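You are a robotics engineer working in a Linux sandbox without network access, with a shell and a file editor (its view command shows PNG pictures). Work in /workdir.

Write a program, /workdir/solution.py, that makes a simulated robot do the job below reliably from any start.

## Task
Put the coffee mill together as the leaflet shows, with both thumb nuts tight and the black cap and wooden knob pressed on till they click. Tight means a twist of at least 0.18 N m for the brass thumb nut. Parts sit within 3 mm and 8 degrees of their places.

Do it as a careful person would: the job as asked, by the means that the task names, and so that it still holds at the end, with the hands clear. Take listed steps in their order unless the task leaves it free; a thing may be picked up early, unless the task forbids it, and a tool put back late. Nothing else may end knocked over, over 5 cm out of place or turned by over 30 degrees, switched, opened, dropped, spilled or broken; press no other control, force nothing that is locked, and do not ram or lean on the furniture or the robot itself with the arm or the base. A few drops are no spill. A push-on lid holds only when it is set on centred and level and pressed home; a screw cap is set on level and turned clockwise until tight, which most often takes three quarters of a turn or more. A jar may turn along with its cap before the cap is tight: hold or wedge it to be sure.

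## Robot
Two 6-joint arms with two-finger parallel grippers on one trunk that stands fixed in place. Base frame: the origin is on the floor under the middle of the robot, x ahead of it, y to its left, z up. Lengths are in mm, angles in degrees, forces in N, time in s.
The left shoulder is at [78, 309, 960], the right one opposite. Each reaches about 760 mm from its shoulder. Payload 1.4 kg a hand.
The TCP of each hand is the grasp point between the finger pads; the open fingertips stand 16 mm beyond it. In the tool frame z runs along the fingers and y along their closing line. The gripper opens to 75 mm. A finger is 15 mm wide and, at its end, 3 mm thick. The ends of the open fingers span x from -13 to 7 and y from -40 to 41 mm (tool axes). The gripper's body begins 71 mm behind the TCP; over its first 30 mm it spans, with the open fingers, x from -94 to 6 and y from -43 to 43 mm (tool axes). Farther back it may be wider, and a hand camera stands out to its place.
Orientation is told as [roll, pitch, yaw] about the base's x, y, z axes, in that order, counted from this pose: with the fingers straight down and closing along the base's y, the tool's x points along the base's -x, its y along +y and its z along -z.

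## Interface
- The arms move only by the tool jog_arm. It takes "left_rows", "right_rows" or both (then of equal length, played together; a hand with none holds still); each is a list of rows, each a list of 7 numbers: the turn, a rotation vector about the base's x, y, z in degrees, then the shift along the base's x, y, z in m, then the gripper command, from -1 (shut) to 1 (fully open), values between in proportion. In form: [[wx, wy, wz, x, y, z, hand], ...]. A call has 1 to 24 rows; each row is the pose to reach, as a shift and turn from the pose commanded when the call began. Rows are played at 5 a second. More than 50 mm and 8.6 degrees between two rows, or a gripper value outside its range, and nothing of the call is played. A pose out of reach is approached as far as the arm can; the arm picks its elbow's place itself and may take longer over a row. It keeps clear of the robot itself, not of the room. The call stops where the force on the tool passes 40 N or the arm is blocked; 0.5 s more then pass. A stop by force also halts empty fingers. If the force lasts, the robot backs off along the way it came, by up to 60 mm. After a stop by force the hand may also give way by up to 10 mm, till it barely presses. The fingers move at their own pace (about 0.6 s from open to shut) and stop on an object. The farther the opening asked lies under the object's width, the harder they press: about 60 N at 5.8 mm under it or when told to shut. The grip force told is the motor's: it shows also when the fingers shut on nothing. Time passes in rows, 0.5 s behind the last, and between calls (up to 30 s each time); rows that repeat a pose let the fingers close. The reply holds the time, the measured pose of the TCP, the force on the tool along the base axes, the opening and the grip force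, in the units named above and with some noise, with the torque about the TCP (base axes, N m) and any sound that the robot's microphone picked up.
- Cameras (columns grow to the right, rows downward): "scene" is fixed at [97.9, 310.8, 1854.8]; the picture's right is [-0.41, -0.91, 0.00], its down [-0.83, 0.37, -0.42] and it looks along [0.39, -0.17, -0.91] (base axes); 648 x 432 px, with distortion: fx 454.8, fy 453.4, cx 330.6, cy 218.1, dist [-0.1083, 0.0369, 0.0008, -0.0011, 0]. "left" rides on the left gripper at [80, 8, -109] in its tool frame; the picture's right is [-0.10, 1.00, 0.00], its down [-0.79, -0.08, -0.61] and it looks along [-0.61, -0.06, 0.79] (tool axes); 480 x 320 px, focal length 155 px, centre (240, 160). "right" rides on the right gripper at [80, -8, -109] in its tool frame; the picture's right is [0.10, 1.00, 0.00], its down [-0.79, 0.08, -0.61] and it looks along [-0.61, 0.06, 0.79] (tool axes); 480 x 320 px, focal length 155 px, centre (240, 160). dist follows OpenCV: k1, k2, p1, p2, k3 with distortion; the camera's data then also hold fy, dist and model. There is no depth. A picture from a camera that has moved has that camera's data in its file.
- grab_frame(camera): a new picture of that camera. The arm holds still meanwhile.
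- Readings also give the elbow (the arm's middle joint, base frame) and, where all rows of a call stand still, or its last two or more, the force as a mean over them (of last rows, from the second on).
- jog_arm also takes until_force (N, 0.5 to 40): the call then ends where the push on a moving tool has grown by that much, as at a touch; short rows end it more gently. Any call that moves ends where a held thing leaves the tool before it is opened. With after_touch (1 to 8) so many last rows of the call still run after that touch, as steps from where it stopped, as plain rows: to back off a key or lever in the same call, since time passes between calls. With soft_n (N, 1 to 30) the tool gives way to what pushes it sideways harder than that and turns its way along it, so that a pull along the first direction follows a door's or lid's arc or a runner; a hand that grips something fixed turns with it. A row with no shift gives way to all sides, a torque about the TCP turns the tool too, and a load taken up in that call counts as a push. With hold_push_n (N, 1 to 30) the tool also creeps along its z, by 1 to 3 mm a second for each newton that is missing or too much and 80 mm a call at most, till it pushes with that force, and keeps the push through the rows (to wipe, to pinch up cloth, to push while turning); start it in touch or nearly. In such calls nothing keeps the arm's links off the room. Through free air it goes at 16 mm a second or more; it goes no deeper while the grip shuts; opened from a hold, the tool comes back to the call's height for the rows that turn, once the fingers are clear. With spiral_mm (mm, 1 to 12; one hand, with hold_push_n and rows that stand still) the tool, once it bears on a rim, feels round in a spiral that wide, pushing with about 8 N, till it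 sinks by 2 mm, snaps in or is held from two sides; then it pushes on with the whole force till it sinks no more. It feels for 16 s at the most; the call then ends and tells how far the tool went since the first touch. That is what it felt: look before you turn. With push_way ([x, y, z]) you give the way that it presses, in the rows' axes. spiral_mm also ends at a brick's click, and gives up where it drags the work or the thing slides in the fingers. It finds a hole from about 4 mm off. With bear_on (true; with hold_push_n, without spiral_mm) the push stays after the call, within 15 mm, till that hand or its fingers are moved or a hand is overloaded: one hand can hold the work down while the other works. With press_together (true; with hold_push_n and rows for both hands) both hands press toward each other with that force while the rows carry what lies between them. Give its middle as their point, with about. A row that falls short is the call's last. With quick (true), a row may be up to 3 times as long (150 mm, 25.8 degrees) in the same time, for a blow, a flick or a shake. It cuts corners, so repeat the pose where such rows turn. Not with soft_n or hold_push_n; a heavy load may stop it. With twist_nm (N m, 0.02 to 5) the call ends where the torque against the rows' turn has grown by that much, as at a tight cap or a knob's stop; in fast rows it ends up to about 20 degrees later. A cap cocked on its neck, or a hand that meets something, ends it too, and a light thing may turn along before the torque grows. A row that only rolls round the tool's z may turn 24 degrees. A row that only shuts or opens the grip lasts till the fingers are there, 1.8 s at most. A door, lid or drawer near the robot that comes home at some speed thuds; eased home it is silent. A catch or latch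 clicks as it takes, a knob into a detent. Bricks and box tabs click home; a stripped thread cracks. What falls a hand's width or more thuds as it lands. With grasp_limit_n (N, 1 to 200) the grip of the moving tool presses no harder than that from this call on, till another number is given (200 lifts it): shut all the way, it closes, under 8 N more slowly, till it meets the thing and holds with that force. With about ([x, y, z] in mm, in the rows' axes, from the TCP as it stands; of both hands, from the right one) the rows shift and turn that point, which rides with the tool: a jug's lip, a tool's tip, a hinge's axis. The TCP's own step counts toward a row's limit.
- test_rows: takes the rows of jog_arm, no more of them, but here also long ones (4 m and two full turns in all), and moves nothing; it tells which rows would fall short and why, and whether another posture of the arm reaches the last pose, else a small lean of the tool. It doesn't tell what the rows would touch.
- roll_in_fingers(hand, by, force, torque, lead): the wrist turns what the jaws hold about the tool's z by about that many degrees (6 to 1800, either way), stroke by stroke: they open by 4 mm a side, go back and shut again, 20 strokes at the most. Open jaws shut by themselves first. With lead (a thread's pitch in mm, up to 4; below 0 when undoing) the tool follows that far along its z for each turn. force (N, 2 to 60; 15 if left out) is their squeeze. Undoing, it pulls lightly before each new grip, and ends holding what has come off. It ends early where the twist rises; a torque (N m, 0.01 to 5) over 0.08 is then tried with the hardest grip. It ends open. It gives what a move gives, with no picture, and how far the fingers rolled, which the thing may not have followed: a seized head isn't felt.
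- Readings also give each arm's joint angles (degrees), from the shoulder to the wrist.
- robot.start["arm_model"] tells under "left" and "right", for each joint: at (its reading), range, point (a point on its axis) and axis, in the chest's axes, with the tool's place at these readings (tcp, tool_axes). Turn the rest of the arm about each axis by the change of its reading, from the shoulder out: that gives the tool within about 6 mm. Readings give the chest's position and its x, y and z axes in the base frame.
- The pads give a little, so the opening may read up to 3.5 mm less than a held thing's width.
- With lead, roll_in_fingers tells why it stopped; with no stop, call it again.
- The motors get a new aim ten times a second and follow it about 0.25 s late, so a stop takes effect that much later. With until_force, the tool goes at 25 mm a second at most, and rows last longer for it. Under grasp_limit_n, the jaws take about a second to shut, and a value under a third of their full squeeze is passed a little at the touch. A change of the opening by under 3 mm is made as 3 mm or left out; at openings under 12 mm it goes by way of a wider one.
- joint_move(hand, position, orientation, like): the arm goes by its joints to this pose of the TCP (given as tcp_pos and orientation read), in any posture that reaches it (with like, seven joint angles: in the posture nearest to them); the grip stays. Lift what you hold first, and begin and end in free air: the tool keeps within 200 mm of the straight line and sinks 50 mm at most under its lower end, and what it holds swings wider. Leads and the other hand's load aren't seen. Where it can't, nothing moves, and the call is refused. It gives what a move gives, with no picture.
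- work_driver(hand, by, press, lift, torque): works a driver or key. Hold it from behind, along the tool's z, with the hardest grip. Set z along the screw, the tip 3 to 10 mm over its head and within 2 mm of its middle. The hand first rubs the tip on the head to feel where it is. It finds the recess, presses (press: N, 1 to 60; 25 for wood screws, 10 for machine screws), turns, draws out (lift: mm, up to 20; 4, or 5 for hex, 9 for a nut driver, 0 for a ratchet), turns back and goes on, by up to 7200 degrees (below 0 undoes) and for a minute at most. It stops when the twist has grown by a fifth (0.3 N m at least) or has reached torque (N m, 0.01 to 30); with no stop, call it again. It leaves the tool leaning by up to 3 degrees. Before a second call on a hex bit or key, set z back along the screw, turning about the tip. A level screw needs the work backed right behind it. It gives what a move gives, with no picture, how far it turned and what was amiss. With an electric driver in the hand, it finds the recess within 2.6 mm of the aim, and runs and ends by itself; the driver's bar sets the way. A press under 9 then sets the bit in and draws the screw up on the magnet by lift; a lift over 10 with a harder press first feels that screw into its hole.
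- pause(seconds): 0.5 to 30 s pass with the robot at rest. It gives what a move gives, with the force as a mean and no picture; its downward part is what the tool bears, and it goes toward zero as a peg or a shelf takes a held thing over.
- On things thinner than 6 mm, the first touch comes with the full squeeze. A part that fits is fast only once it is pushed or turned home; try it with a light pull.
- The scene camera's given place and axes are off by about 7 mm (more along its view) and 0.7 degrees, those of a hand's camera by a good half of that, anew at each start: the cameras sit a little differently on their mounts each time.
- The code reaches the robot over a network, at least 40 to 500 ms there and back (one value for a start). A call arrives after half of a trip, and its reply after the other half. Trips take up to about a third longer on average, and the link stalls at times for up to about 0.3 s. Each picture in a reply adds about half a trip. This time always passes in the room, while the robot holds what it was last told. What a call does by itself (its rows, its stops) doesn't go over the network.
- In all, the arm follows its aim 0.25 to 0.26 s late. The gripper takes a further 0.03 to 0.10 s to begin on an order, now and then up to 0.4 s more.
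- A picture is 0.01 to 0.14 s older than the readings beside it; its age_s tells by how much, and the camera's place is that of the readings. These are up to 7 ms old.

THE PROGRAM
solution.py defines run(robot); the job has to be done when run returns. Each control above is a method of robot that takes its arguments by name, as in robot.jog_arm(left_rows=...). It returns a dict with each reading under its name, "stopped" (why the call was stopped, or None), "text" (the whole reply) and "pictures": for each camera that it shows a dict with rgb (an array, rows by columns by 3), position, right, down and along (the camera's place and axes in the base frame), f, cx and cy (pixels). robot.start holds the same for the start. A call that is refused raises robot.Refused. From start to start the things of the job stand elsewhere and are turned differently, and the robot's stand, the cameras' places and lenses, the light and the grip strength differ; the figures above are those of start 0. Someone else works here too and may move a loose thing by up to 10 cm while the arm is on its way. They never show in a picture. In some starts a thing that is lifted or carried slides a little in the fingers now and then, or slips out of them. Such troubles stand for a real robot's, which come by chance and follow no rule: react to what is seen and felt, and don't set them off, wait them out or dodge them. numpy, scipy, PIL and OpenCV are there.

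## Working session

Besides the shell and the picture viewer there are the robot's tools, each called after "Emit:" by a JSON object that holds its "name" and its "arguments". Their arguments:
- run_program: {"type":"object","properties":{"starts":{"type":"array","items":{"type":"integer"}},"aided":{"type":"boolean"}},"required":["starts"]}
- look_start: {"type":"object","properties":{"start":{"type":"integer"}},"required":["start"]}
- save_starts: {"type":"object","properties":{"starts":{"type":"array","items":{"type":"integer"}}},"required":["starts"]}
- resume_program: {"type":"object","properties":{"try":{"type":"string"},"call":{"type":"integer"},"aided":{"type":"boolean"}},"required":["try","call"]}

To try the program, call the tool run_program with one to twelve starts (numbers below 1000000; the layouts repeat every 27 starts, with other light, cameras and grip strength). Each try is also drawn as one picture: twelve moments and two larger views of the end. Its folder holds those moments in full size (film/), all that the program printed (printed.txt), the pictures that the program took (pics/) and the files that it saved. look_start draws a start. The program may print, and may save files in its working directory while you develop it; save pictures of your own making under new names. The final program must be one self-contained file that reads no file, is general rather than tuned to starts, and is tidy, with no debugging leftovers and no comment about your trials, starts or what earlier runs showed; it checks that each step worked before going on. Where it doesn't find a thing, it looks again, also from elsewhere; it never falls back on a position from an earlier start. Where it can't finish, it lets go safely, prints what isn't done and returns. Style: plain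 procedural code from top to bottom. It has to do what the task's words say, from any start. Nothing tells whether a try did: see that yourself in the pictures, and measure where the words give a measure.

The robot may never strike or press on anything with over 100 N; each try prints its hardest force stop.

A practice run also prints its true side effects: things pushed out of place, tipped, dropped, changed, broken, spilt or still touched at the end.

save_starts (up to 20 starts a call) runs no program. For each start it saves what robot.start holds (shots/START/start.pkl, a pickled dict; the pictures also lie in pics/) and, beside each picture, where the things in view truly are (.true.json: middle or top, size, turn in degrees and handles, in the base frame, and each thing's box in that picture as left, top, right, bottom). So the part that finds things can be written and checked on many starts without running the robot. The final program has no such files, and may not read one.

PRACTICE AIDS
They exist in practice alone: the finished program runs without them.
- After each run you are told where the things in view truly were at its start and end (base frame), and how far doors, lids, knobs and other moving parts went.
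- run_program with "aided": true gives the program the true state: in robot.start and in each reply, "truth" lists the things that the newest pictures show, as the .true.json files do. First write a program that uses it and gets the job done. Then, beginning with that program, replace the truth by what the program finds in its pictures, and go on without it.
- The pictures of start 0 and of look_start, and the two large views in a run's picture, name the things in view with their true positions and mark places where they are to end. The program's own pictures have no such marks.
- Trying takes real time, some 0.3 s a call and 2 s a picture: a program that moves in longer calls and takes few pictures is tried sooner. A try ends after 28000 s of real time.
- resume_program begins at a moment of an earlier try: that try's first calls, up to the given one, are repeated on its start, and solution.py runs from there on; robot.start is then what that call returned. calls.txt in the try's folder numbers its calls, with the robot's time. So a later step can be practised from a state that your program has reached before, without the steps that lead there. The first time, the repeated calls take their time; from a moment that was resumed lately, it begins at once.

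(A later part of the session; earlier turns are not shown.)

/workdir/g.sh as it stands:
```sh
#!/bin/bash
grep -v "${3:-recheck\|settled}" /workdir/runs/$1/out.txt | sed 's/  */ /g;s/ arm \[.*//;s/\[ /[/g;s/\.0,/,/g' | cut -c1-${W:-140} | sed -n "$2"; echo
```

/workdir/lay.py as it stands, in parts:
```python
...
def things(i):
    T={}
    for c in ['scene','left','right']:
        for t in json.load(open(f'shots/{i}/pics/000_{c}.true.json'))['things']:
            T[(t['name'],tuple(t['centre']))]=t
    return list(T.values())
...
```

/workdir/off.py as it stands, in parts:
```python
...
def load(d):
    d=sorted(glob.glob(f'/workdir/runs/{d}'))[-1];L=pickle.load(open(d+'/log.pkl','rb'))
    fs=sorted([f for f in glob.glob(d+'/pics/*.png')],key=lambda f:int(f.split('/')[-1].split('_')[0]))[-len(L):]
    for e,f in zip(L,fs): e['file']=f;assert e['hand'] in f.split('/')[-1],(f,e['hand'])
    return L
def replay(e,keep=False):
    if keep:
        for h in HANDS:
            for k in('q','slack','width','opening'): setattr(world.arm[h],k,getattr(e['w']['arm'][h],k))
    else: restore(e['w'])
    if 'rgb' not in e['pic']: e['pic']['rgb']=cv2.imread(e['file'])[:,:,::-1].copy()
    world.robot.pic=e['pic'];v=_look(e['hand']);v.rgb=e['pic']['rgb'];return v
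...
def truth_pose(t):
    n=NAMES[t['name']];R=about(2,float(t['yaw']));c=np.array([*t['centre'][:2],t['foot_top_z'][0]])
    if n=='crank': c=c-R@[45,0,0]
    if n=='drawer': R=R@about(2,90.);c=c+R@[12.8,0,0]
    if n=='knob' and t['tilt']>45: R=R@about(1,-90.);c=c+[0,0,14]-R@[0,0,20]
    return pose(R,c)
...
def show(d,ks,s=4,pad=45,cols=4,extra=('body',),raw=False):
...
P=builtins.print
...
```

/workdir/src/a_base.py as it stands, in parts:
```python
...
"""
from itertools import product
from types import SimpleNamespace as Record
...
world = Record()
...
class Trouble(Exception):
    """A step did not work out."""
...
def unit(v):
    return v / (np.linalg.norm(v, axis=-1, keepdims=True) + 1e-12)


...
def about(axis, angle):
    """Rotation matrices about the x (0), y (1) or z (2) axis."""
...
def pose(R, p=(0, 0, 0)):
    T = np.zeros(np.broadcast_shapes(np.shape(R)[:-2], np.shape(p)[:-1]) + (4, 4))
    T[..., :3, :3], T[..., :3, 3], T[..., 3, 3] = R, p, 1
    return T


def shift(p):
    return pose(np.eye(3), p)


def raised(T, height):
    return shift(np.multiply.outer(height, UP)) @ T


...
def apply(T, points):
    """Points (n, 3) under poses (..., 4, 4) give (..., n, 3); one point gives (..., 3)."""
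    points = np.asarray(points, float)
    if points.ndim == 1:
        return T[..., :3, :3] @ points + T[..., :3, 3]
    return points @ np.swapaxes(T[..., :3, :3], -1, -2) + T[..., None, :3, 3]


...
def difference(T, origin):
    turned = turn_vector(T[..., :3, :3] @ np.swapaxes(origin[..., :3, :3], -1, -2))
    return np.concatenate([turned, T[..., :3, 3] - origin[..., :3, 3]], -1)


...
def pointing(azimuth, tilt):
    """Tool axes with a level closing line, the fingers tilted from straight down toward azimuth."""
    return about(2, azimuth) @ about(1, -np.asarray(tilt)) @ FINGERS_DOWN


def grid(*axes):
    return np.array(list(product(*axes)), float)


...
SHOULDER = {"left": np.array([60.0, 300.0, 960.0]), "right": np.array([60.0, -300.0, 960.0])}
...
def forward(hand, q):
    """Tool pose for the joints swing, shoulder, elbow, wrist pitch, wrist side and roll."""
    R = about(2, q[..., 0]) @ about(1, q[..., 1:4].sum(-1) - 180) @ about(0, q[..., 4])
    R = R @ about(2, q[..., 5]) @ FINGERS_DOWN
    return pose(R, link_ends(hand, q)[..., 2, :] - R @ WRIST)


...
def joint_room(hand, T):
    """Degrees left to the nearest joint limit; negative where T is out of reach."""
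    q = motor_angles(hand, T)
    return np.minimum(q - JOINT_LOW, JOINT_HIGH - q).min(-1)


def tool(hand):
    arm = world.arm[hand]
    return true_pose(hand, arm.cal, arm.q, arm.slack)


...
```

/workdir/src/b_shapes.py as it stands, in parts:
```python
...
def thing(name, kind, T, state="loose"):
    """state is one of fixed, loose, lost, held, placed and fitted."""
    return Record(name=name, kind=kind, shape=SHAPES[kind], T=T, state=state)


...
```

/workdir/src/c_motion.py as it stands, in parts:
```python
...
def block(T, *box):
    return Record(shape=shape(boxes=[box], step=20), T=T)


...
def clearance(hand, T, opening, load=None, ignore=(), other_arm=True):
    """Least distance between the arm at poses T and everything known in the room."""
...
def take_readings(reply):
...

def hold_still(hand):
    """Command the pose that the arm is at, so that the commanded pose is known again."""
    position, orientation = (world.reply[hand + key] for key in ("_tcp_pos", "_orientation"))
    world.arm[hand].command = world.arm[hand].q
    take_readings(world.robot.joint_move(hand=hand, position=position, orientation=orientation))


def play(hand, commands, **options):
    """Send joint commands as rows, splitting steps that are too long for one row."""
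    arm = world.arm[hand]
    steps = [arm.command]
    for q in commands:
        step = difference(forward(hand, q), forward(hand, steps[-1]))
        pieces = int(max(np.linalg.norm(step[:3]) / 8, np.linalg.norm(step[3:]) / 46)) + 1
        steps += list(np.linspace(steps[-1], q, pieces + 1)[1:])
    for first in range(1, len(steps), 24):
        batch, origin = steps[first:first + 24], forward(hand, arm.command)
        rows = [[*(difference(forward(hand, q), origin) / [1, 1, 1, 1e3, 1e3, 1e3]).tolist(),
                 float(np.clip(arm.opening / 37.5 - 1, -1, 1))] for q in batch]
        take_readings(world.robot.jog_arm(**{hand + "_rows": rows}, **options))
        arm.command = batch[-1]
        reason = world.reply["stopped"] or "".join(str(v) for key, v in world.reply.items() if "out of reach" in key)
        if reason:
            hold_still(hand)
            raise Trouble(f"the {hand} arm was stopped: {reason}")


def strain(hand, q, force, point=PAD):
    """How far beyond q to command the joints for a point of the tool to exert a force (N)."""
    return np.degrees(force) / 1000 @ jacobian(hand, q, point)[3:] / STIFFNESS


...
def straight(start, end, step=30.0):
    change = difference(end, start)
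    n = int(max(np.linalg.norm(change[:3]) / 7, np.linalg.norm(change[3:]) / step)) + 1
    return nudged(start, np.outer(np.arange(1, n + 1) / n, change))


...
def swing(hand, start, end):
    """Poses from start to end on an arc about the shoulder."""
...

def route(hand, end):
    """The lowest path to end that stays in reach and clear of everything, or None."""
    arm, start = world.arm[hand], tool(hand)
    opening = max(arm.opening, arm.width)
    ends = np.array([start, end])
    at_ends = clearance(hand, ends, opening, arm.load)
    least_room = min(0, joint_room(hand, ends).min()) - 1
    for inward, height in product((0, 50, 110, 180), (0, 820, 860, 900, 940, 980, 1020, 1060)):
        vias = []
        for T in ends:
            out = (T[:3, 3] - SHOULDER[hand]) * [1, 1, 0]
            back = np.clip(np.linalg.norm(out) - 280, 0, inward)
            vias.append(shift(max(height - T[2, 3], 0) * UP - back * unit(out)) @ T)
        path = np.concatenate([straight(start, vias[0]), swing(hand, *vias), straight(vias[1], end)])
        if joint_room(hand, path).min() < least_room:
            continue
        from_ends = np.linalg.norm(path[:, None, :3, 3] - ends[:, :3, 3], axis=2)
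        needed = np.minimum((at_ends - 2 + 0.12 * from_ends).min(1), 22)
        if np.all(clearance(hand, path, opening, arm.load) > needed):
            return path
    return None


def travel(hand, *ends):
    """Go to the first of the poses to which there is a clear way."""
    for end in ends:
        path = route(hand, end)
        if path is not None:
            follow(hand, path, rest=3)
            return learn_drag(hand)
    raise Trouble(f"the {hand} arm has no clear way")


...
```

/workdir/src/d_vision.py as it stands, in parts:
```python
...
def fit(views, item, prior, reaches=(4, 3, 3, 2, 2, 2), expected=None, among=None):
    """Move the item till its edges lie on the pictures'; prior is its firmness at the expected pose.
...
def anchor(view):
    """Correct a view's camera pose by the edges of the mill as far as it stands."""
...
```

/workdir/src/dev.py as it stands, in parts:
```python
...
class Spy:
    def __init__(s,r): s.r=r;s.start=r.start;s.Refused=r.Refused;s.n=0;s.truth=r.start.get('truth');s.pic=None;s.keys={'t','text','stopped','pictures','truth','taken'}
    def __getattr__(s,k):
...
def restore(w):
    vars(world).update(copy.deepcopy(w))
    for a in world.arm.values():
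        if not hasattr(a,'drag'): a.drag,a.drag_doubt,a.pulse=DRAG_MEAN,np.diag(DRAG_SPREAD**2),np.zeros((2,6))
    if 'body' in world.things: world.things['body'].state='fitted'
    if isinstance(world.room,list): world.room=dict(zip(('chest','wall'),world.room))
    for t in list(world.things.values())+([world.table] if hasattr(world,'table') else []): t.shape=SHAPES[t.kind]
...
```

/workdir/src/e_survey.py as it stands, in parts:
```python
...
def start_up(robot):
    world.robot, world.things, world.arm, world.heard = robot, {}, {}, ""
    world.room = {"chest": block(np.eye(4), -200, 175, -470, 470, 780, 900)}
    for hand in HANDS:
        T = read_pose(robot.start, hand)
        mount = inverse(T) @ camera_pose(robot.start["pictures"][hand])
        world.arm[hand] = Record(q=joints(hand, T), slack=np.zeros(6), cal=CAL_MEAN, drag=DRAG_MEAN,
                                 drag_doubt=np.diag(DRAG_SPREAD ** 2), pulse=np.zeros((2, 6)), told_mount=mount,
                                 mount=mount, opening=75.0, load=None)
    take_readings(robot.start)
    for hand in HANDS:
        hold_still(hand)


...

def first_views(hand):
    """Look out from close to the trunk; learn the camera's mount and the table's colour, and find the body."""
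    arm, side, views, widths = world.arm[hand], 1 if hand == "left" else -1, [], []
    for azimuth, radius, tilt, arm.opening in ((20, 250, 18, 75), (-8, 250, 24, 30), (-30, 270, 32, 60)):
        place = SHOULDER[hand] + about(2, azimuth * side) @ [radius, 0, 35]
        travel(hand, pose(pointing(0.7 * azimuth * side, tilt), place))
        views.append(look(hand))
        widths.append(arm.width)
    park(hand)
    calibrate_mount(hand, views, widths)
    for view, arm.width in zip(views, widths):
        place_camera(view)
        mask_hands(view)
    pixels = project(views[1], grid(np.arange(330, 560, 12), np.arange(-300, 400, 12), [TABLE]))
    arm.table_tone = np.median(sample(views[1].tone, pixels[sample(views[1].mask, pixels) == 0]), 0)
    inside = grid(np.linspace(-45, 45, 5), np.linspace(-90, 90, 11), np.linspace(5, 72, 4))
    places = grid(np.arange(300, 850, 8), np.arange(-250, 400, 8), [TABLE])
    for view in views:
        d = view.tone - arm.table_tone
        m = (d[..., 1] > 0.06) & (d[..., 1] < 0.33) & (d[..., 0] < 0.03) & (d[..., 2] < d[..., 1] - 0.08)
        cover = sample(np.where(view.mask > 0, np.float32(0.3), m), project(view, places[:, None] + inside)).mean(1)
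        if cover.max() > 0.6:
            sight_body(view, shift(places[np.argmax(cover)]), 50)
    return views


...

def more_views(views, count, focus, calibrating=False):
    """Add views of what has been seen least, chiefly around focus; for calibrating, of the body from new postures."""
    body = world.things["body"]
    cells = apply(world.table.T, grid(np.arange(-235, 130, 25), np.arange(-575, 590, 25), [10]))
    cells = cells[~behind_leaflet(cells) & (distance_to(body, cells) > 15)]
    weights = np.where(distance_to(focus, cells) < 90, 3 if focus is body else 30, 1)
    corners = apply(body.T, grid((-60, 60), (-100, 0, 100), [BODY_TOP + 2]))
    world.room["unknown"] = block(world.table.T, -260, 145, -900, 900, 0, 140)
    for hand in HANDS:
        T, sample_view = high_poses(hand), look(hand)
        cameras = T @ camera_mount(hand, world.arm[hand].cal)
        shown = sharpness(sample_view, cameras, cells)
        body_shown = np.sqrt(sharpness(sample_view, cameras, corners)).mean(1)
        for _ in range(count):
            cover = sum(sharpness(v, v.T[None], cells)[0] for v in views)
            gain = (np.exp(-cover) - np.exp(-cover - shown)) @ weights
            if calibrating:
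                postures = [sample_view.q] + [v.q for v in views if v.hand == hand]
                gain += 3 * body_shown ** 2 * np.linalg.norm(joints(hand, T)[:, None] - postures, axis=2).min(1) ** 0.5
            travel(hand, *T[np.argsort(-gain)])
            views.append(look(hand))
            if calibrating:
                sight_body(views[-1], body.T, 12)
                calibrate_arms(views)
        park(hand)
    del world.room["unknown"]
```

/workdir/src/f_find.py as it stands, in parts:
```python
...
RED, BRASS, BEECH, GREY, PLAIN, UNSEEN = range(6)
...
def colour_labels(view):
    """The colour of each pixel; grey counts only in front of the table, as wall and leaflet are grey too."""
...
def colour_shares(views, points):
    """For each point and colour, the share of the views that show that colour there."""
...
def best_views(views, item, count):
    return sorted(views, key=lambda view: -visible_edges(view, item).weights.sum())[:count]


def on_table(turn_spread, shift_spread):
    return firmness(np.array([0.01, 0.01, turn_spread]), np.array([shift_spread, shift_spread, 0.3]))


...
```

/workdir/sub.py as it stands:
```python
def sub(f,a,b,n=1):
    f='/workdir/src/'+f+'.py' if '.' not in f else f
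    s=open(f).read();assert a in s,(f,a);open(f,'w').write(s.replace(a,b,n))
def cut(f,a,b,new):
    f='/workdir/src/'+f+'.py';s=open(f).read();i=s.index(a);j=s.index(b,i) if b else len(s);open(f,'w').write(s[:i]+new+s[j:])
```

```bash
cd /workdir && for r in 0 4 6 7 11 12 14 15 17; do echo "== $r $(grep -m1 'plan drawer' runs/039_start$r/out.txt | sed 's/  */ /g' | cut -c14-)"; grep "^  drawer\|^drawer:\|TROUBLE.*start_drawer" runs/039_start$r/out.txt | head -7 | sed 's/  */ /g;s/drawer//' | tail -n +3 | cut -c1-70 | tr '\n' ';'; echo; done; cat > t1.py <<'E'
from off import *
L=load('039_start12')
ks=[k for k,e in enumerate(L) if e['by'][-1] in('measure','push_drawer')][:7]
show(L,[ks[0],ks[2],ks[5]],s=4,pad=65,cols=3)
E
python t1.py
```

```text
== 0 right True 0.48 0.98 0.4738604821347698 [-18.74 56.36 77.48 51.93 54.79 97.06] [ 50.68 63.95 64.04 10.44 -39.94 -35.89]
  [ -0.31 -0.87 -0.31 -92.52 0.5 12.22];  [ -2.47 0.75 0.11 -86.95 0.6 11.75];  [ -4.05 1.86 -0.86 -87.09 0.67 12.48];: the drawer does not go in;: the drawer is no longer where it was;
== 4 right False 0.13 0.93 0.4714743303004049 [ 6.87 60.71 56.67 44.41 8.4 23.92] [ 9.49 45.31 85.57 33.51 -12.64 -38.06]
  [ -0.11 -1.01 -0. -90.34 1.27 15.07];  [ -0.17 0.08 0.15 -65.17 1.61 12.68];  [ 0.02 0.05 -0.17 -32.71 0.56 10.97];
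== 6 right False 0.12 0.94 0.4657085701565817 [ 5.57 51.04 83.85 3.21 3.05 3.39] [-27.49 16.78 144.42 -17.46 -22.83 -27.88]
  [ -0.23 -0.04 -0.48 -89.79 2.59 14. ];  [ -0.05 -0.32 -0.15 -66.31 4.9 13.79];  [ -0.59 -0.03 0.1 -33.82 1.76 10.09];
== 7 right False 0.14 0.98 0.4736611913731826 [-1.66 45.37 86.05 48.58 0.01 8.66] [ 3.48 41.93 92.36 45.71 0.01 -13.49]
  [ 0.34 -0.83 -0.42 -91.28 1.33 18.49];  [ -3.28 0.1 2.09 -86.62 4.07 12.68];  [ -4.3 -0.1 2.95 -87.06 3.22 12.59];: the drawer does not go in;  [ 0.13 -0.29 -0.17 -98.8 -2.01 46.12];
== 11 right True 0.47 0.99 0.4661623832215978 [ -3.81 33.72 136.13 -44.27 -9.6 -6.8 ] [ 51.62 55.91 80.11 3.44 -41. -37.49]
  [ 0.14 -0.79 -0.43 -91.12 4.14 14.87];  [ -1.82 1.04 1.93 -86.63 7.93 11.26];  [ -4.11 0.82 3.01 -86.78 6.59 12.04];: the drawer does not go in;  [ -0.18 0.36 1.23 -100.13 6.64 47.9 ];
== 12 right True 0.46 0.92 0.4583807081584262 [-27. 42.36 110.62 -11.22 43.1 40.94] [ 47.01 39.67 113.79 -16.92 -37.8 -32.89]
  [ 0.03 -0.46 -0.04 -91.82 1.18 13.27];  [ -0.22 -0.12 0.36 -65.68 2.64 11.64];  [ -0.41 0.12 0.41 -33.26 0.9 10.29];
== 14 right True 0.46 0.97 0.4612497673538357 [ 18.3 25.92 152.12 -47.03 -29.05 -22.89] [ 56.69 55.03 80.85 8.42 -45.06 -44.57]
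  [ -0.19 -0.31 -0.3 -92.02 4.41 14.78];  [ -2.6 1.07 2.01 -87.03 6.23 11.25];  [ -4.83 1.68 3.44 -87.36 5. 11.37];: the drawer does not go in;  [ 0.41 1.02 0.15 -96.02 5.53 49.04];
== 15 right False 0.12 0.96 0.4777525639858168 [ 5.5 58.04 61. 57.51 9.4 69.68] [ 0.15 49.95 76.3 51.03 -9.61 -74.1 ]
  [ -0.49 -0.2 -0.02 -93.5 -10.32 12.84];  [ -0.39 -0.05 -0.17 -65.55 -7.28 11.33];  [ -0.5 -0.24 0.09 -32.23 -2.84 10.07];
== 17 right False 0.12 0.95 0.4726231141421099 [ 17.36 63.01 54.1 36.45 -9.56 -18.46] [ -5.81 25.91 120.08 22.29 -25.61 -64.35]
  [ -0.26 -1.1 0.1 -92.8 5.16 14.77];  [ -1.77 1.08 1.71 -86.82 8.16 11. ];  [ -3.94 1.18 2.58 -87.19 7.34 11.75];: the drawer does not go in;  [ 0.25 -0.35 0.05 -98.19 2.9 48.4 ];
```

View /workdir/v/a.png

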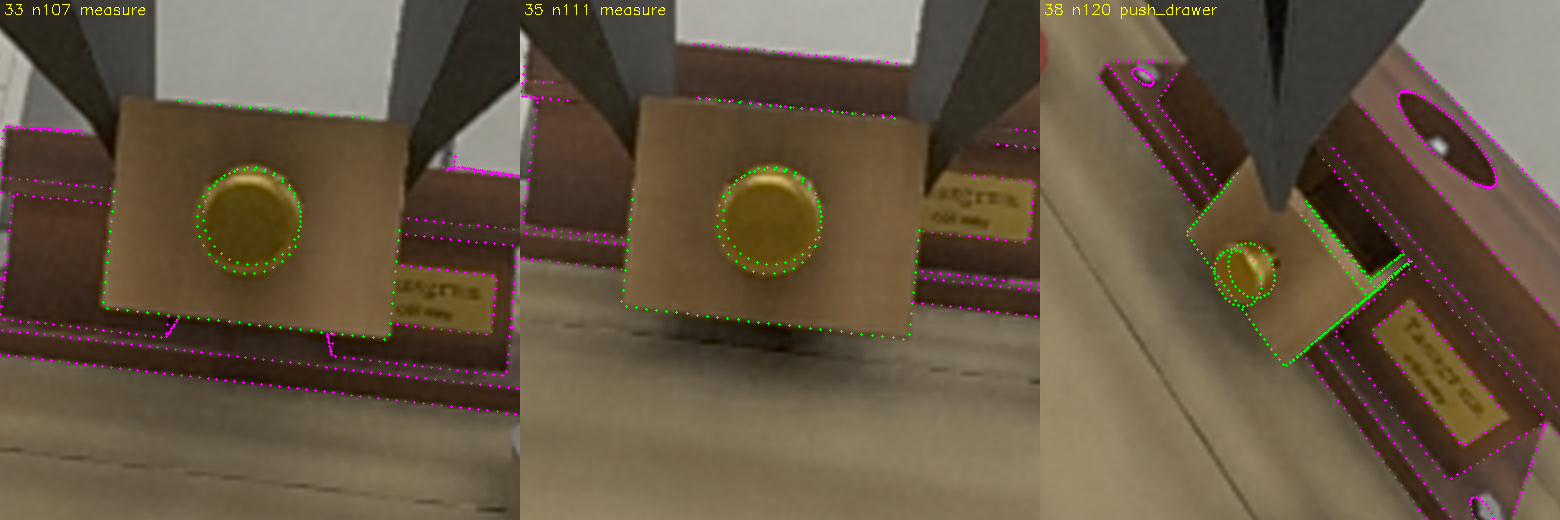

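```bash
cd /workdir && cat > t1.py <<'E'
from off import *
for s in (11,14,15,17,6):
    L=load(f'039_start{s}');P(s)
    ks=[k for k,e in enumerate(L) if e['by'][-2:]==['start_drawer','measure']][:5]
    for k in ks:
        e=L[k];v=replay(e);B=world.things['body'].T;anchor(v)
        t=[truth_pose(t) for t in e['truth'] if 'drawer' in t['name']][0]
        P('  anchor %.2f'%v.score,difference(v.T,v.expected).round(1),'est',difference(e['items'][0].T,B)[2:].round(1),'true',difference(t,B)[2:].round(1))
E
python t1.py | sed 's/  */ /g'
```

```text
11
 anchor 0.62 [ 0.1 0.2 0.2 -1.7 1. 0.6] est [ -0.1 -98.8 2. 43.6] true [ -0.4 -99.6 4.4 43. ]
 anchor 0.66 [ 0. 0.2 -0.1 0.1 -0.7 0.1] est [ -0.6 -101.9 -1.1 16. ] true [ -1.4 -101.7 1.2 14. ]
 anchor 0.66 [ 0.1 0.2 0. -0.7 0. 0. ] est [ -0.4 -91.1 4.1 14.9] true [ -0.4 -90.6 6.4 13. ]
 anchor 0.65 [ 0.1 0.3 0.2 -2.4 0.3 0.7] est [ 1.9 -86.6 7.9 11.3] true [ 1.6 -85.6 10.9 10. ]
 anchor 0.63 [ 0.1 0.2 0.4 -4.5 0.9 1.3] est [ 3. -86.8 6.6 12. ] true [ 2.6 -84.6 11.1 10. ]
14
 anchor 0.55 [ 0.1 0. 0.1 -0.6 0.6 0.8] est [ -0.1 -97.6 3.4 42.3] true [ 0.1 -99.8 9.5 43. ]
 anchor 0.55 [ 0.1 0.1 0.1 1. -0.3 1. ] est [ -0.3 -102.9 4.2 17.3] true [ 0.1 -103.8 9.5 15. ]
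 anchor 0.55 [ 0.1 0.2 0.1 -0. 0.3 0.9] est [ -0.3 -92. 4.4 14.8] true [ 0.1 -92.8 10.5 13. ]
 anchor 0.57 [ 0.1 0.2 0.3 -1.8 1. 1.3] est [ 2. -87. 6.2 11.3] true [ 2.1 -86.8 13. 10. ]
 anchor 0.54 [ 0.2 0.1 0.6 -4.4 2.6 1.9] est [ 3.4 -87.4 5. 11.4] true [ 4.1 -85.8 12.4 10. ]
15
 anchor 0.67 [ 0. 0.1 -0.1 1. 0.1 0.6] est [ -0. -97.1 -10.6 44.5] true [ 0.6 -99.2 -7.6 44. ]
 anchor 0.69 [-0.1 0.1 -0.1 1.7 -0.4 0.8] est [ -0.3 -98.5 -9.6 22.9] true [ 0.6 -101.2 -6.6 19. ]
 anchor 0.69 [0. 0.2 0.1 0.5 0.1 0.8] est [ -0. -93.5 -10.3 12.8] true [ 0.6 -94.2 -7.6 12. ]
 anchor 0.65 [ 0. 0.3 0.1 0.6 -0.1 0.8] est [ -0.2 -65.6 -7.3 11.3] true [ 0.6 -66.2 -3.6 11. ]
 anchor 0.61 [0.1 0.2 0.1 0.9 0.1 0.8] est [ 0.1 -32.2 -2.8 10.1] true [ 0.6 -33.2 0.4 9. ]
17
 anchor 0.52 [ 0.1 0.1 -0.1 -0.2 -1.2 0.5] est [ 0.4 -101. 2.6 41.3] true [ 1.5 -116.3 5.6 40. ]
 anchor 0.54 [-0. 0.1 -0.1 0.2 -1.4 0.2] est [ -0.5 -102.9 1.9 15.6] true [ 0.5 -117.3 5.4 14. ]
 anchor 0.54 [ 0.2 0.1 0. -0.8 -0.8 0.2] est [ 0.1 -92.8 5.2 14.8] true [ 0.5 -107.3 8.4 13. ]
 anchor 0.56 [ 0.2 0.1 0.2 -2. -0.2 0.5] est [ 1.7 -86.8 8.2 11. ] true [ 2.5 -100.3 11.8 10. ]
 anchor 0.52 [ 0.1 0.1 0.3 -4.5 0.6 1.4] est [ 2.6 -87.2 7.3 11.7] true [ 3.5 -99.3 12. 10. ]
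6
 anchor 0.65 [ 0.1 -0.1 0.1 -1.2 1. -0.2] est [ 0.3 -100.6 5.5 41.9] true [ -0.7 -103.1 1.7 35. ]
 anchor 0.68 [ 0.1 0.1 -0.1 0.5 -0.8 0.5] est [ -0.6 -101.8 5.6 15.4] true [ -1.7 -103.2 1.5 12. ]
 anchor 0.66 [ 0.1 0.1 -0.1 0.8 -1.2 0.5] est [ -0.5 -89.8 2.6 14. ] true [ -1.7 -92.2 -1.5 14. ]
 anchor 0.63 [ 0.2 0.1 0. 0.2 -0.3 0.4] est [ -0.2 -66.3 4.9 13.8] true [ -0.7 -69.1 0.7 13. ]
 anchor 0.55 [ 0.2 0.1 0.1 0.4 -0.5 0.5] est [ 0.1 -33.8 1.8 10.1] true [ -0.7 -37.1 -2.3 10. ]
```

```bash
cd /workdir && cat > t1.py <<'E'
from off import *
for s in (15,14):
    L=load(f'039_start{s}');P(s)
    ns=[e['n'] for k,e in enumerate(L) if e['by'][-2:]==['start_drawer','measure']][:5]
    F=pickle.load(open(f'runs/039_start{s}/forces.pkl','rb'))
    for h,n,c,q,f,*_ in F:
        if h=='right' and ns[0]-(42 if s==15 else 8)<n<ns[-1]+14: P(n,'*'*(n+1 in ns),(c-q).round(1),q.round(1))
E
python t1.py | sed 's/  */ /g'
```

```text
15
110 [-0. -0.4 -0. -0.1 0.1 0. ] [ 5.2 58.3 60.5 58. 10.1 69.1]
111 [-0. -0.3 -0.2 0. 0.1 0.1] [ 5.2 58.3 60.6 57.9 10.1 69.2]
112 [-0. -0.3 -0.1 0. 0.1 -0. ] [ 5.2 58.3 60.6 57.9 10.1 69.4]
113 [ 0. -0.4 -0. -0.1 0.1 -0.1] [ 5.2 58.3 60.6 58. 10.1 69.3]
114 [ 0. -0.3 -0.1 0. 0.1 -0.1] [ 5.2 58.3 60.6 57.9 10.1 69.3]
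115 [-0. -0.3 -0.1 -0. 0.1 -0.1] [ 5.2 58.3 60.6 58. 10.1 69.3]
116 [ 0. -0.4 -0.1 -0. 0.1 -0.1] [ 5.2 58.3 60.5 58. 10.1 69.3]
117 [-0. -0.3 -0.1 -0. 0.1 0.2] [ 5.2 58.3 60.5 58. 10.1 69. ]
118 [ 0. -0.3 -0.1 -0. 0.1 -0. ] [ 5.2 58.3 60.5 58. 10.1 69. ]
119 [-0. -1.8 -1.3 0.7 0.1 0. ] [ 5.1 55.4 56.3 65. 10.1 69. ]
122 [-0.4 -2.1 0.9 -0.8 -0.3 -0.6] [ -0.1 48.2 73.7 55.5 -8. -74.3]
124 [-0.2 1.1 0.4 -0.7 0.6 -0.3] [ -0. 49.3 74.9 53.6 -7.7 -74.3]
125 [-0.2 1.3 0.5 -1. 0.2 -0.4] [ -0.1 50.4 75.8 51.6 -7.7 -74.3]
126 [-0.1 -0.2 -0.1 -0. -0. -0. ] [ 0. 50.3 75.8 51.6 -7.7 -74.3]
127 [-0.1 -0.3 -0.1 -0. -0.1 0. ] [ 0.1 50.3 75.8 51.6 -7.7 -74.3]
128 [-0.1 -1.4 -1.2 0.7 -0.1 0.1] [ 0.1 46.6 72.5 58.4 -7.8 -74.3]
130 [-0.3 -1.3 0.8 -1.1 0.2 0.4] [ -1.9 20.4 125.4 -19.5 15.8 9.8]
132 [-0.4 0.9 0.3 -0.6 -0.2 0.4] [ -2. 30.1 128.3 -32.2 15.8 9.8]
134 [-0.4 0.8 -0.3 -1. 0.1 0.7] [ -2.1 36.6 128.3 -38.3 15.9 9.9]
136 [-0.1 -0.2 -0. -0.2 0.3 -0.2] [ -1.9 36.6 128.3 -38.2 15.1 10.5]
137 [-0.1 -0.2 -0.1 -0. 0.1 0.1] [ -1.9 36.6 128.4 -38.3 15.1 10.1]
138 [-0. -0.2 -0. -0.2 0.1 0.2] [ -1.9 36.6 128.3 -38.2 15.1 10.3]
139 [-0. -0.3 -0.1 -0. 0. 0.1] [ -1.8 36.6 128.4 -38.3 15. 10.2]
140 [-0. -0.2 -0.1 -0.1 0.1 0. ] [ -1.8 36.6 128.4 -38.3 15. 10.1]
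141 [-0. -0.2 -0.1 -0.2 0.1 0.1] [ -1.8 36.6 128.4 -38.3 15. 10. ]
142 [-0. -0.2 -0.1 -0.1 0.1 0.2] [ -1.8 36.6 128.3 -38.3 15. 10.1]
143 [ 0.1 -0.2 -0. -0.1 0. 0.1] [ -1.9 36.6 128.3 -38.3 15.1 10.2]
144 [-0. -0.2 -0.1 -0.1 0.1 -0. ] [ -1.8 36.6 128.3 -38.3 15. 10.1]
145 [-0. -0.2 -0. -0.1 0.1 -0.1] [ -1.8 36.6 128.3 -38.3 15. 10.1]
146 [-0. -0.2 -0.1 -0.1 -0. 0. ] [ -1.8 36.6 128.3 -38.3 15.1 10.1]
147 [-0. -1.4 -0.8 0.5 0.3 0. ] [ -1.9 28.3 127.7 -30.3 15.2 10.1]
150 * [-0.3 0.7 -0.7 -1.8 -0. 0.4] [ 67.2 58.9 63.6 23. -46.6 -46.8]
152 * [ 0.4 1.4 -0.1 -0.5 -1.2 -0.8] [ 68.1 60.5 67.6 15.9 -47.9 -47.4]
154 * [-0.4 1.3 -1.4 0.7 0.5 -0. ] [ 66.5 62.6 63.9 19.1 -45.4 -47.2]
156 * [-0.5 0.9 -0.3 -0.1 0.6 0.6] [ 64. 66.5 56.5 20.6 -44. -44.3]
158 * [-0.4 0.8 0.2 -0.3 0.6 0.6] [ 61.1 72.6 45.1 23.7 -42.2 -41. ]
160 [-0.1 -0.3 -0.2 -0.1 -0.1 0.1] [ 61.1 72.4 45.2 23.7 -42.2 -41.1]
161 [-0.1 -0.4 -0.1 -0.2 -0.1 0. ] [ 61.2 72.4 45.2 23.7 -42.2 -41.1]
162 [ 0.3 -2.2 1.2 0.7 -1. -0.5] [ 62.6 66.4 48.1 27.3 -43.2 -42.6]
163 [ 0.4 -2.1 1. -1.1 0.4 0.7] [ 62.9 57.7 59.2 26.9 -18.8 2.6]
165 [-0.5 1.4 0.5 -0.6 0.3 0.6] [ 62.5 61.5 60.9 21.1 -18.9 3. ]
166 [-0.7 1.3 -0.3 0.3 0. 1. ] [ 58.6 70.7 42.7 29.8 -15.6 6.2]
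167 [ 0.5 -1.7 0.3 -0.4 -1.1 -0.6] [ 62.3 61.5 61.1 20.9 -18.7 3. ]
168 [ 0.4 -2.1 -0.6 0.6 -0.6 -0.4] [ 62.9 57.5 59.7 27.4 -19.4 2.4]
171 [-0.8 -0.8 0.7 0.8 0.6 0.8] [-24.5 -4.5 105.7 68.8 0.9 -0.9]
14
94 [-0. -0.2 -0.1 -0. -0.2 -0.1] [ 19.5 25.1 152.3 -47.5 -29.5 -25.4]
95 [ 0. -0.1 -0. -0.2 -0.2 0.1] [ 19.4 25.1 152.3 -47.4 -29.5 -25.4]
96 [-0. -0.2 -0. -0.1 -0.1 0. ] [ 19.5 25.1 152.3 -47.4 -29.5 -25.4]
97 [ 0. -0.9 -0.6 -0.2 -0.3 0.2] [ 19.2 12.8 151.2 -34.3 -29.4 -25.3]
100 * [-0.3 0.7 -1.4 -0.7 0.2 0.5] [ 65. 45.6 87. 17.6 -49.3 -57.8]
102 * [ 0.4 1.2 0.3 -0.7 -1.7 -0.5] [ 66.4 48.8 88.9 12.7 -51. -58.8]
104 * [-0.2 1.2 -0.9 -1.3 0.3 0.5] [ 64.6 49.9 87.2 12.1 -49.9 -56.7]
106 * [-2.3 1.7 -1.5 -4. 0.4 0.8] [ 63.5 51.2 85. 12.8 -48.1 -52.8]
108 * [ -4.7 3.9 -2.3 -11.1 -0.6 2.7] [ 62.2 52.3 80.9 18.4 -44.9 -50.6]
110 [ 0.4 -2.1 0.6 -1. -1.5 -0.8] [ 64.2 49.4 86.7 15.8 -46.8 -57.9]
111 [-0. -2.1 -0.5 -0.4 -0.5 0.1] [ 64. 47.6 85.6 18.9 -46.8 -57.8]
112 [ 0.4 1.5 0.3 -1.7 0.2 0.5] [ 67.2 47.2 92.1 -11.9 -15.2 -14.9]
114 [ 0.3 1.4 0.1 -1.3 -0.9 0.5] [ 67.6 48.9 93. -15. -16.4 -14.3]
115 [ 0. 1.4 -1.1 -1.7 -0. -0.3] [ 67.5 50.8 92.4 -16.6 -16.3 -14.4]
116 [ 0. -0.3 -0.1 -0.1 -0.1 -0. ] [ 67.5 50.7 92.4 -16.6 -16.3 -14.4]
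117 [ 0. -0.3 -0.2 -0.1 -0.1 -0. ] [ 67.5 50.7 92.4 -16.6 -16.3 -14.4]
118 [ 0. -1.8 -0.6 0.3 0.2 0.1] [ 67.2 45.1 91.3 -10. -16.2 -14.3]
119 [ 0. -1.1 0.7 1. 0.5 0.7] [ 67.2 37.7 93.5 -8.4 -15.8 -14.1]
121 [ 0.3 1.3 0.9 -1.4 -0.8 -0.4] [ 67.7 45.7 94.9 -16.5 -16.8 -14.8]
```

```bash
cd /workdir && W=170 ./g.sh 039_start17 '/plan lid/,/joint 4 at/p' 'recheck\|settled\|in hand' | tail -12; grep -n "TROUBLE" runs/039_start{10,15,16,17}/out.txt | cut -c1-70 | tail -30 | grep -v "install\|assemble\|pick"; tail -12 runs/039_start7/out.txt | cut -c1-200; cat > t1.py <<'E'
from off import *
for s in (10,15,16,17):
    F=pickle.load(open(f'runs/039_start{s}/forces.pkl','rb'))
    for h,n,c,q,f,*_ in F[-2:]: P(s,h,n,q.round(0),(forward(h,q)[:3,3]-SHOULDER[h]).round())
E
python t1.py | sed 's/  */ /g'
```

```text
 File "solution.py", line 518, in follow
 play(hand, commands + commands[-1:] * rest)
 ~~~~^^^^^^^^^^^^^^^^^^^^^^^^^^^^^^^^^^^^^^^
 File "solution.py", line 1892, in play
 try: _play(hand,commands,**o)
 ~~~~~^^^^^^^^^^^^^^^^^^^
 File "solution.py", line 468, in play
 raise Trouble(f"the {hand} arm was stopped: {reason}")
<run_path>.Trouble: the left arm was stopped: row 12 (row 12: the arm would meet the robot's body; short by 4.0 mm and 1.0 degrees)

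END 1434 62

runs/039_start10/out.txt:12: TROUBLE at 72 play [([547.0, -147.0, 761.
runs/039_start10/out.txt:23: TROUBLE at 104 play [([547.0, -147.0, 761
runs/039_start10/out.txt:102: TROUBLE at 254 fetch [([314.0, 370.0, 80
runs/039_start10/out.txt:144: TROUBLE at 327 set_on [([266.0, 96.0, 79
runs/039_start10/out.txt:171: TROUBLE at 462 play [([482.0, 233.0, 775
runs/039_start15/out.txt:714: TROUBLE at 1171 fetch []
runs/039_start15/out.txt:719: TROUBLE at 1181 play []
runs/039_start16/out.txt:82: TROUBLE at 194 play [([426.0, 118.0, 768.
runs/039_start16/out.txt:137: TROUBLE at 271 play [([348.0, -303.0, 77
runs/039_start17/out.txt:424: TROUBLE at 772 set_on [([535.0, 143.0, 8
runs/039_start17/out.txt:524: TROUBLE at 895 play [([555.0, 135.0, 938
runs/039_start17/out.txt:532: TROUBLE at 906 play [([543.0, 140.0, 902
    ~~~~~~~~~~~^^^^^^^^^^^^^^^^^^^^^^^^^^^^^^
  File "solution.py", line 504, in set_fingers
    play(hand, [at_rest(hand)])
    ~~~~^^^^^^^^^^^^^^^^^^^^^^^
  File "solution.py", line 1892, in play
    try: _play(hand,commands,**o)
         ~~~~~^^^^^^^^^^^^^^^^^^^
  File "solution.py", line 468, in play
    raise Trouble(f"the {hand} arm was stopped: {reason}")
<run_path>.Trouble: the left arm was stopped: row 1 (row 1: the arm can't take that pose from this posture; short by 11.0 mm and 1.0 degrees)

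END 3041 82
10 left 459 [ 1. -43. 151. 37. -25. -22.] [193. -52. -38.]
10 left 462 [ -1. -43. 151. 37. -24. -22.] [192. -55. -39.]
15 left 1178 [-29. 15. 100. 57. -5. 52.] [ 277. -211. -29.]
15 left 1181 [ 12. -32. 144. 36. -13. 6.] [220. 4. -35.]
16 left 268 [ 25. -5. 107. 67. 1. 1.] [227. 109. 27.]
16 right 271 [-39. -35. 142. 56. 36. 34.] [164. -34. -24.]
17 right 902 [ 48. 47. 61. 12. -19. -4.] [469. 445. 12.]
17 left 906 [-15. -32. 138. 56. 11. 18.] [167. -27. -24.]
```

```bash
cd /workdir && sed -n '440,525p' runs/039_start17/out.txt | grep -v "in hand 0\|recheck\|settled" | sed 's/  */ /g;s/\[ /[/g' | cut -c1-130 | sed -n '1,200p' | awk 'NR<8 || /aim|guide|enter|lower/' | tail -42
```

```text
 aim 832 [-1.46 -1.32 -0.01 -1.34 -0.33 2.32] 1.5
 in hand guide 0.17 117 [2.71 6.97 -0.72 0.72 -1.2 3.11]
 aim 836 [-0.78 -1.05 -0. 0.9 0.07 -1.45] 1.0
 in hand guide 0.21 84 [2.93 6.96 -0.83 0.72 -1.2 3.13]
 enter 839 [1.07 1.77 0. 1.21 -0.69 -6.32] [([549.0, 139.0, 939.0], 21.0, 3, 184.0)]
 lower 839 [1.07 1.77 0. 1.21 -0.69 38.18] 0.59
 in hand guide 0.19 88 [2.55 6.65 -0.73 0.78 -1.24 3.25]
 lower 842 [-0.18 -1.75 0. -0.01 -0.07 36.99] 0.61
 in hand guide 0.22 96 [2.59 6.69 -0.94 0.75 -1.15 3.29]
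 lower 845 [1.93 4.36 -0. 6.13 -3.15 35.73] 0.49
 in hand guide 0.22 102 [2.99 6.94 -0.96 0.89 -1.29 3.13]
 lower 848 [1.26 2.73 -0. -0.62 -1.31 35.98] 0.24
 in hand guide 0.27 111 [2.76 6.73 -0.68 0.59 -1.14 3.09]
 lower 851 [-0.46 -0.64 -0. 1.06 -1.58 37.2 ] 0.15
 in hand guide 0.29 112 [2.43 6.48 -0.66 0.56 -1.11 3.2 ]
 lower 854 [1.67 4.22 0. 10.22 -4.28 35.97] 0.09
 in hand guide 0.25 111 [2.95 6.43 -1.07 0.73 -1.21 3. ]
 lower 857 [-0.12 -1.09 0. 3.8 -2.29 37.63] -0.05
 in hand guide 0.25 112 [3.11 6.68 -0.68 0.86 -1.14 3. ]
 lower 860 [-0.23 -1.25 -0. 4.15 -2.31 37.82] -0.05
 in hand guide 0.25 111 [3.09 6.76 -0.87 0.75 -1.12 2.96]
 lower 863 [-0.21 -1.23 -0. 4.2 -2.33 37.84] -0.05
 in hand guide 0.25 112 [3.02 6.74 -0.65 0.81 -1.26 3.02]
 lower 866 [-0.23 -1.3 0. 4.45 -2.36 37.89] -0.05
 in hand guide 0.26 112 [3.04 6.82 -0.73 0.8 -1.25 3.02]
 lower 869 [-0.21 -1.28 0. 4.41 -2.35 37.89] -0.05
 in hand guide 0.26 110 [3.03 6.76 -0.84 0.76 -1.19 3.02]
 lower 872 [-0.24 -1.32 0. 4.47 -2.4 37.88] -0.05
 in hand guide 0.24 112 [3.02 6.91 -0.64 0.81 -1.19 2.99]
 aim 875 [0.09 0.58 -0. -4.22 2.14 -39.44] 8.8
 in hand guide 0.27 129 [2.46 6.44 -0.73 0.6 -1.01 3.12]
 aim 878 [-6.8 -16.05 -0.02 -11.22 3.2 -32.21] 11.1
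 in hand guide 0.18 130 [2.7 6.5 -0.66 0.76 -0.94 3.07]
 aim 881 [-0.02 1.34 -0. -11.49 3.97 -41.02] 10.6
 in hand guide 0.18 127 [2.37 6.64 -0.64 0.69 -0.84 3.17]
 aim 884 [-0.99 -0.08 -0.01 -12.09 4.02 -40.28] 11.4
 in hand guide 0.22 125 [1.59 7.08 0.77 0.65 -1.21 3.26]
 aim 887 [1.47 6.92 -0. -10.9 1.58 -43.39] 9.6
 in hand guide 0.15 113 [1.85 7.32 0.4 0.8 -1.06 3.17]
 aim 890 [-0.36 0.01 -0. -9.06 4.15 -40.18] 8.9
 in hand guide 0.17 87 [1.9 7.04 0.33 0.73 -1.01 3.13]
 aim 893 [0.03 0.05 0. -7.76 3.89 -39.72] 8.8
```

```bash
cd /workdir && for r in 6 7 12; do W=150 ./g.sh 039_start$r '/MARK cap/,/INSPECT/p' 'recheck\|settled\|in hand 0\|aim\|lower\|sink' | tail -14 | grep -v "^$"; done; grep -h INSPECT runs/039_start{6,7,12}/out.txt | grep "dial\|crank\|cap\|lid" | sed 's/  */ /g'
```

```text
 KEY 907 stops so far 1
 KEY 907 stopped in row 4 (right hand) the arm was blocked; the commanded pose is now the measured one
 KEY 908 stops so far 1
 KEY 909 stops so far 1
 KEY 910 stops so far 1
 KEY 911 stops so far 1
 borne 23 snap
 KEY 912 stops so far 1
 KEY 913 stops so far 1
 KEY 914 stops so far 1
 KEY 915 stops so far 1
 in hand guide 0.65 207 [2.94 -0.48 -1.41 -0.98 -0.11 0.59]
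 INSPECT knob 0.69 93 3.0 [0.99 -2.02 1.27] [([533, -73, 922.0], -167, 4, 160.0)]
 KEY 1490 stops so far 1
 KEY 1490 stopped (left hand) the held thing left the tool; the commanded pose is now the measured one
 KEY 1491 stops so far 1
 KEY 1492 stops so far 1
 KEY 1493 stops so far 1
 borne 26 snap
 KEY 1494 stops so far 1
 KEY 1495 stops so far 1
 KEY 1496 stops so far 1
 KEY 1497 stops so far 1
 KEY 1498 stops so far 1
 in hand guide 0.50 91 [-1.55 -1.71 -4.13 0.77 0.34 0.75]
 INSPECT knob 0.69 55 2.6 [0.34 -1.54 -2.62] [([564, 77, 925.0], 149, 1, 165.0)]
 KEY 966 stops so far 1
 KEY 966 stopped in row 5 (left hand) the arm was blocked; the commanded pose is now the measured one
 KEY 967 stops so far 1
 KEY 968 stops so far 1
 KEY 969 stops so far 1
 KEY 970 stops so far 1
 borne 20 snap
 KEY 971 stops so far 1
 KEY 972 stops so far 1
 KEY 973 stops so far 1
 KEY 974 stops so far 1
 in hand guide 0.49 204 [3.5 -0.1 -1.55 0.65 0.54 0.04]
 INSPECT knob 0.68 89 6.3 [-1.92 0.36 0.03] [([490, -111, 920.0], 145, 5, 159.0)]
 INSPECT lid 0.53 308 0.6 [-0.74 -0.05 -0.13] [([541.0, 27.0, 870.0], -170.0, 0, 118.0)]
 INSPECT dial 0.64 159 0.7 [-1.36 0.61 -0.16] [([539.0, 27.0, 891.0], 116.0, 2, 141.0)]
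 INSPECT crank 0.47 322 4.1 [ 0.34 0.87 -0.01] [([538.0, -20.0, 913.0], -95.0, 2, 156.0)]
 INSPECT cap 0.68 91 1.3 [-0.71 0.45 0.04] [([541.0, 27.0, 930.0], 151.0, 1, 180.0)]
 INSPECT lid 0.52 179 1.1 [ 0.51 -0.17 -0.5 ] [([570.0, 172.0, 870.0], 31.0, 0, 118.0)]
 INSPECT dial 0.52 168 0.4 [-0.82 -0.11 -0.15] [([568.0, 173.0, 891.0], -80.0, 1, 141.0)]
 INSPECT crank 0.60 232 2.8 [ 1.84 -0.04 0.07] [([572.0, 126.0, 913.0], -90.0, 3, 156.0)]
 INSPECT cap 0.54 93 0.6 [ 1.21 -0.24 0.94] [([570.0, 173.0, 930.0], -85.0, 0, 180.0)]
 INSPECT lid 0.60 254 1.6 [0.21 1.24 0.49] [([499.0, -8.0, 870.0], -123.0, 0, 118.0)]
 INSPECT dial 0.61 144 1.5 [1.34 0.97 0.06] [([500.0, -10.0, 891.0], -33.0, 1, 141.0)]
 INSPECT crank 0.57 168 1.8 [1.49 0.64 0.17] [([499.0, -57.0, 913.0], -90.0, 2, 156.0)]
 INSPECT cap 0.62 84 1.5 [0.87 0.48 0.25] [([499.0, -10.0, 930.0], 157.0, 0, 180.0)]
```

```bash
cd /workdir && sed -i "s/'truth','taken'}/'truth','taken','stops so far'}/" src/dev.py; for r in 6 7 12; do W=130 ./g.sh 039_start$r '/MARK cap/,/INSPECT/p' 'recheck\|settled\|in hand\|aim\|lower\|sink\|so far' | grep "plan\|bear\|seated\|KEY\|no longer"; done
```

```text
 plan knob right True 0.81 0.81 0.9873506099511205 [1.65 31.29 119.81 28.91 0. 68.85] [30.62 31.25 130.33 -71.58 -13.93 -0. ]
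 seated 900 [0.38 -2.6 -0. 1.06 -1.16 2.73] [([532, -70, 923.0], -165, 2, 163.0)]
 bear 5 [0.25 0.26 -0.07 -0.13 -0.1 -0.8 ] [0, -0.4, 4.0]
 bear 8 [0.76 0.88 -0.55 -0.8 -1. -2.93] [0.5, 0, 7.4]
 bear 11 [1.23 1.85 -0.79 -2.83 -1.65 -7.05] [-0.5, -0.5, 9.5]
 bear 14 [1.67 2.79 -1.05 -5.54 -3.24 -11.8 ] [-0.2, 0.2, 12.2]
 bear 17 [2.08 3.39 -1.33 -6.21 -3.91 -14.13] [-1, -0.6, 15.4]
 bear 20 [2.64 4.19 -1.54 -6.56 -4.94 -18.38] [0.8, 0.4, 17.4]
 KEY 907 heard snap
 KEY 907 stopped in row 4 (right hand) the arm was blocked; the commanded pose is now the measured one
 plan knob right True 0.86 0.90 0.9773770428187527 [38.05 61.63 61.86 56.5 0.01 1.87] [35.58 44.47 103.6 -58.07 4.44 0. ]
knob: the knob is no longer where it was
 plan knob left True 0.31 0.88 0.9773770428187527 [-46.52 35.52 119.53 -7.04 25.41 34.48] [-40.43 55.56 55.97 57.29 49.06 -104.66]
 seated 1481 [0.73 -0.03 0. 0.89 -2.53 0.86] [([578, 77, 925.0], 145, 0, 165.0)]
 bear 5 [0.04 1.15 -0.83 -0.9 -1.85 -3.8 ] [3.7, -6.5, 6.8]
 bear 8 [-0.59 2.62 -1.61 -4.02 -4.66 -8.7 ] [4, -5.1, 10.3]
 bear 11 [-1.45 4.49 -2.48 -6.93 -8.52 -12.76] [-1.1, 0.6, 14.3]
 bear 14 [-3.43 7.16 -3.56 -11.67 -12.74 -14.76] [-0.1, 1.6, 16.4]
 bear 17 [-5.7 10.48 -4.72 -16.55 -15.74 -17.53] [3.2, 1.1, 20.7]
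 bear 20 [-9.26 15.08 -5.69 -23.77 -17.18 -19.74] [-1.1, 5.2, 22.5]
 bear 23 [-13.07 20.3 -6.07 -34.82 -17.62 -23.6 ] [2, 2, 25.9]
 KEY 1489 heard snap
 KEY 1489 stopped in row 5 (left hand) the arm was blocked; the commanded pose is now the measured one
 KEY 1490 stopped (left hand) the held thing left the tool; the commanded pose is now the measured one
 plan knob left True 0.83 0.89 0.9887913661103563 [-57.69 64.64 55.89 59.45 0. 12.61] [-46.58 40.59 111.45 -62.04 15.16 0. ]
 seated 960 [0.42 0.2 -0. 0.08 -0.78 3.4 ] [([495, -107, 923.0], 148, 1, 163.0)]
 bear 5 [0.49 -0.17 -0.09 -0.05 0.49 -0.58] [-0.1, 0.3, 4.0]
 bear 8 [1.63 -0.26 -0.63 -0.74 0.63 -3.07] [-0.5, -0.4, 7.2]
 bear 11 [3.16 -0.14 -1.41 -2.23 0.35 -7.55] [0.3, -1.7, 10.3]
 bear 14 [4.81 -0.18 -2.6 -5.17 -0.56 -12.02] [1.1, -1.9, 12.2]
 bear 17 [5.84 -0.1 -3.09 -6.64 0.23 -15.55] [0.2, -2.1, 15.3]
 KEY 966 heard snap
 KEY 966 stopped in row 5 (left hand) the arm was blocked; the commanded pose is now the measured one
```

```bash
cd /workdir && cp -r src src_039 && python - <<'E'
from sub import *
# ---- motion
cut('c_motion','def hold_still','def play','''def hold_still(hand):
    """Command the pose that the arm is at, so that the commanded pose is known again."""
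    position, orientation = (world.reply[hand + key] for key in ("_tcp_pos", "_orientation"))
    world.arm[hand].command = world.arm[hand].q
    with suppress(world.robot.Refused):
        take_readings(world.robot.joint_move(hand=hand, position=position, orientation=orientation))


''')
cut('c_motion','        reason = world.reply["stopped"] or','def strain','''        reason = world.reply["stopped"]
        if reason or any("out of reach" in key for key in world.reply):
            hold_still(hand)
            if reason or np.linalg.norm(difference(forward(hand, arm.q), forward(hand, batch[-1]))) > 30:
                raise Trouble(f"the {hand} arm was stopped: {reason or 'out of reach'}")


''')
sub('a_base','from itertools','from contextlib import suppress\nfrom itertools')
cut('c_motion','def route','def travel','''def route(hand, end):
    """The lowest path to end that stays in reach and well clear of everything, else the clearest, else None."""
    arm, start = world.arm[hand], tool(hand)
    opening = max(arm.opening, arm.width)
    ends = np.array([start, end])
    at_ends = clearance(hand, ends, opening, arm.load)
    least_room = min(0, joint_room(hand, ends).min()) - 1
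    out = (ends[:, :3, 3] - SHOULDER[hand]) * [1, 1, 0]
    clearest = -np.inf, None
    for inward, height in product(((0, 0), (50, 50), (110, 110), (0, 110), (110, 0), (180, 180)),
                                  (0, 820, 860, 900, 940, 980, 1020, 1060)):
        back = np.clip(np.linalg.norm(out, axis=1) - 280, 0, inward)
        vias = shift(-back[:, None] * unit(out)) @ raised(ends, np.maximum(height - ends[:, 2, 3], 0))
        path = np.concatenate([straight(start, vias[0], 20), swing(hand, *vias), straight(vias[1], end, 20)])
        if joint_room(hand, path).min() < least_room:
            continue
        gaps = clearance(hand, path, opening, arm.load)
        from_ends = np.linalg.norm(path[:, None, :3, 3] - ends[:, :3, 3], axis=2)
        spare = (gaps - np.minimum((at_ends - 2 + 0.12 * from_ends).min(1), 22)).min()
        if spare > 0:
            return path
        if spare > clearest[0] and np.all(gaps > np.minimum((at_ends - 4 + 0.04 * from_ends).min(1), 9)):
            clearest = spare, path
    return clearest[1]


''')
sub('e_survey','''{"chest": block(np.eye(4), -200, 175, -470, 470, 780, 900)}''','''{"chest": block(np.eye(4), -200, 175, -470, 470, 780, 900),
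                  "shoulders": block(np.eye(4), -200, 105, -360, 360, 900, 1020)}''')
sub('b_shapes','T=T, state=state)','T=T, state=state, score=0.0, snapped=False)')
E
cat > t1.py <<'E'
from off import *
# drawer end check and park clearance
for s in (8,0,4,6,7,10,11,12,14,15,16,17):
    L=load(f'039_start{s}');restore(pickle.load(open(f'runs/039_start{s}/w_survey.pkl','rb')))
    V=[replay(e,True) for e in L if e['by'][-1] in('first_views','more_views')][:24]
    for v in V: v.labels=colour_labels(v)
    d=world.things['drawer'];o=[]
    for T in (d.T,d.T@pose(about(2,180),[-7.1,0,0])):
        t=Record(**{**vars(d),'T':T});sc=fit(best_views(V,d,8),t,on_table(8,8))
        o+=[sc,colour_shares(V,apply(t.T,grid((-62,-58),(-4,0,4),(18,22,26))))[:,BRASS].mean()]
    P(s,np.array(o))
world.room['sh']=block(np.eye(4), -200, 105, -360, 360, 900, 1020)
T = pose(pointing(25, 10), SHOULDER['left'] + about(2, 25) @ [250, 0, 30]);P(clearance('left',T,75,other_arm=False))
for q in ([1,-43,151,37,-25,-22],[12,-32,144,36,-13,6],[-15,-32,138,56,11,18]): P(clearance('left',forward('left',np.array(q,float)),75,other_arm=False))
E
python t1.py
```

```text
8 [0.42 0.   0.41 0.12]
0 [0.47 0.54 0.43 0.  ]
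4 [0.5  0.21 0.39 0.  ]
6 [0.5  0.37 0.41 0.  ]
7 [0.46 0.57 0.32 0.  ]
10 [0.45 0.03 0.34 0.03]
11 [0.47 0.97 0.43 0.  ]
12 [0.5  0.9  0.41 0.  ]
14 [0.51 0.98 0.42 0.  ]
15 [0.6  0.07 0.46 0.  ]
16 [0.53 0.51 0.37 0.  ]
17 [0.48 0.55 0.38 0.  ]
46.3899747904494
13.893250803895427
21.44521852432291
-17.212280172839883
```

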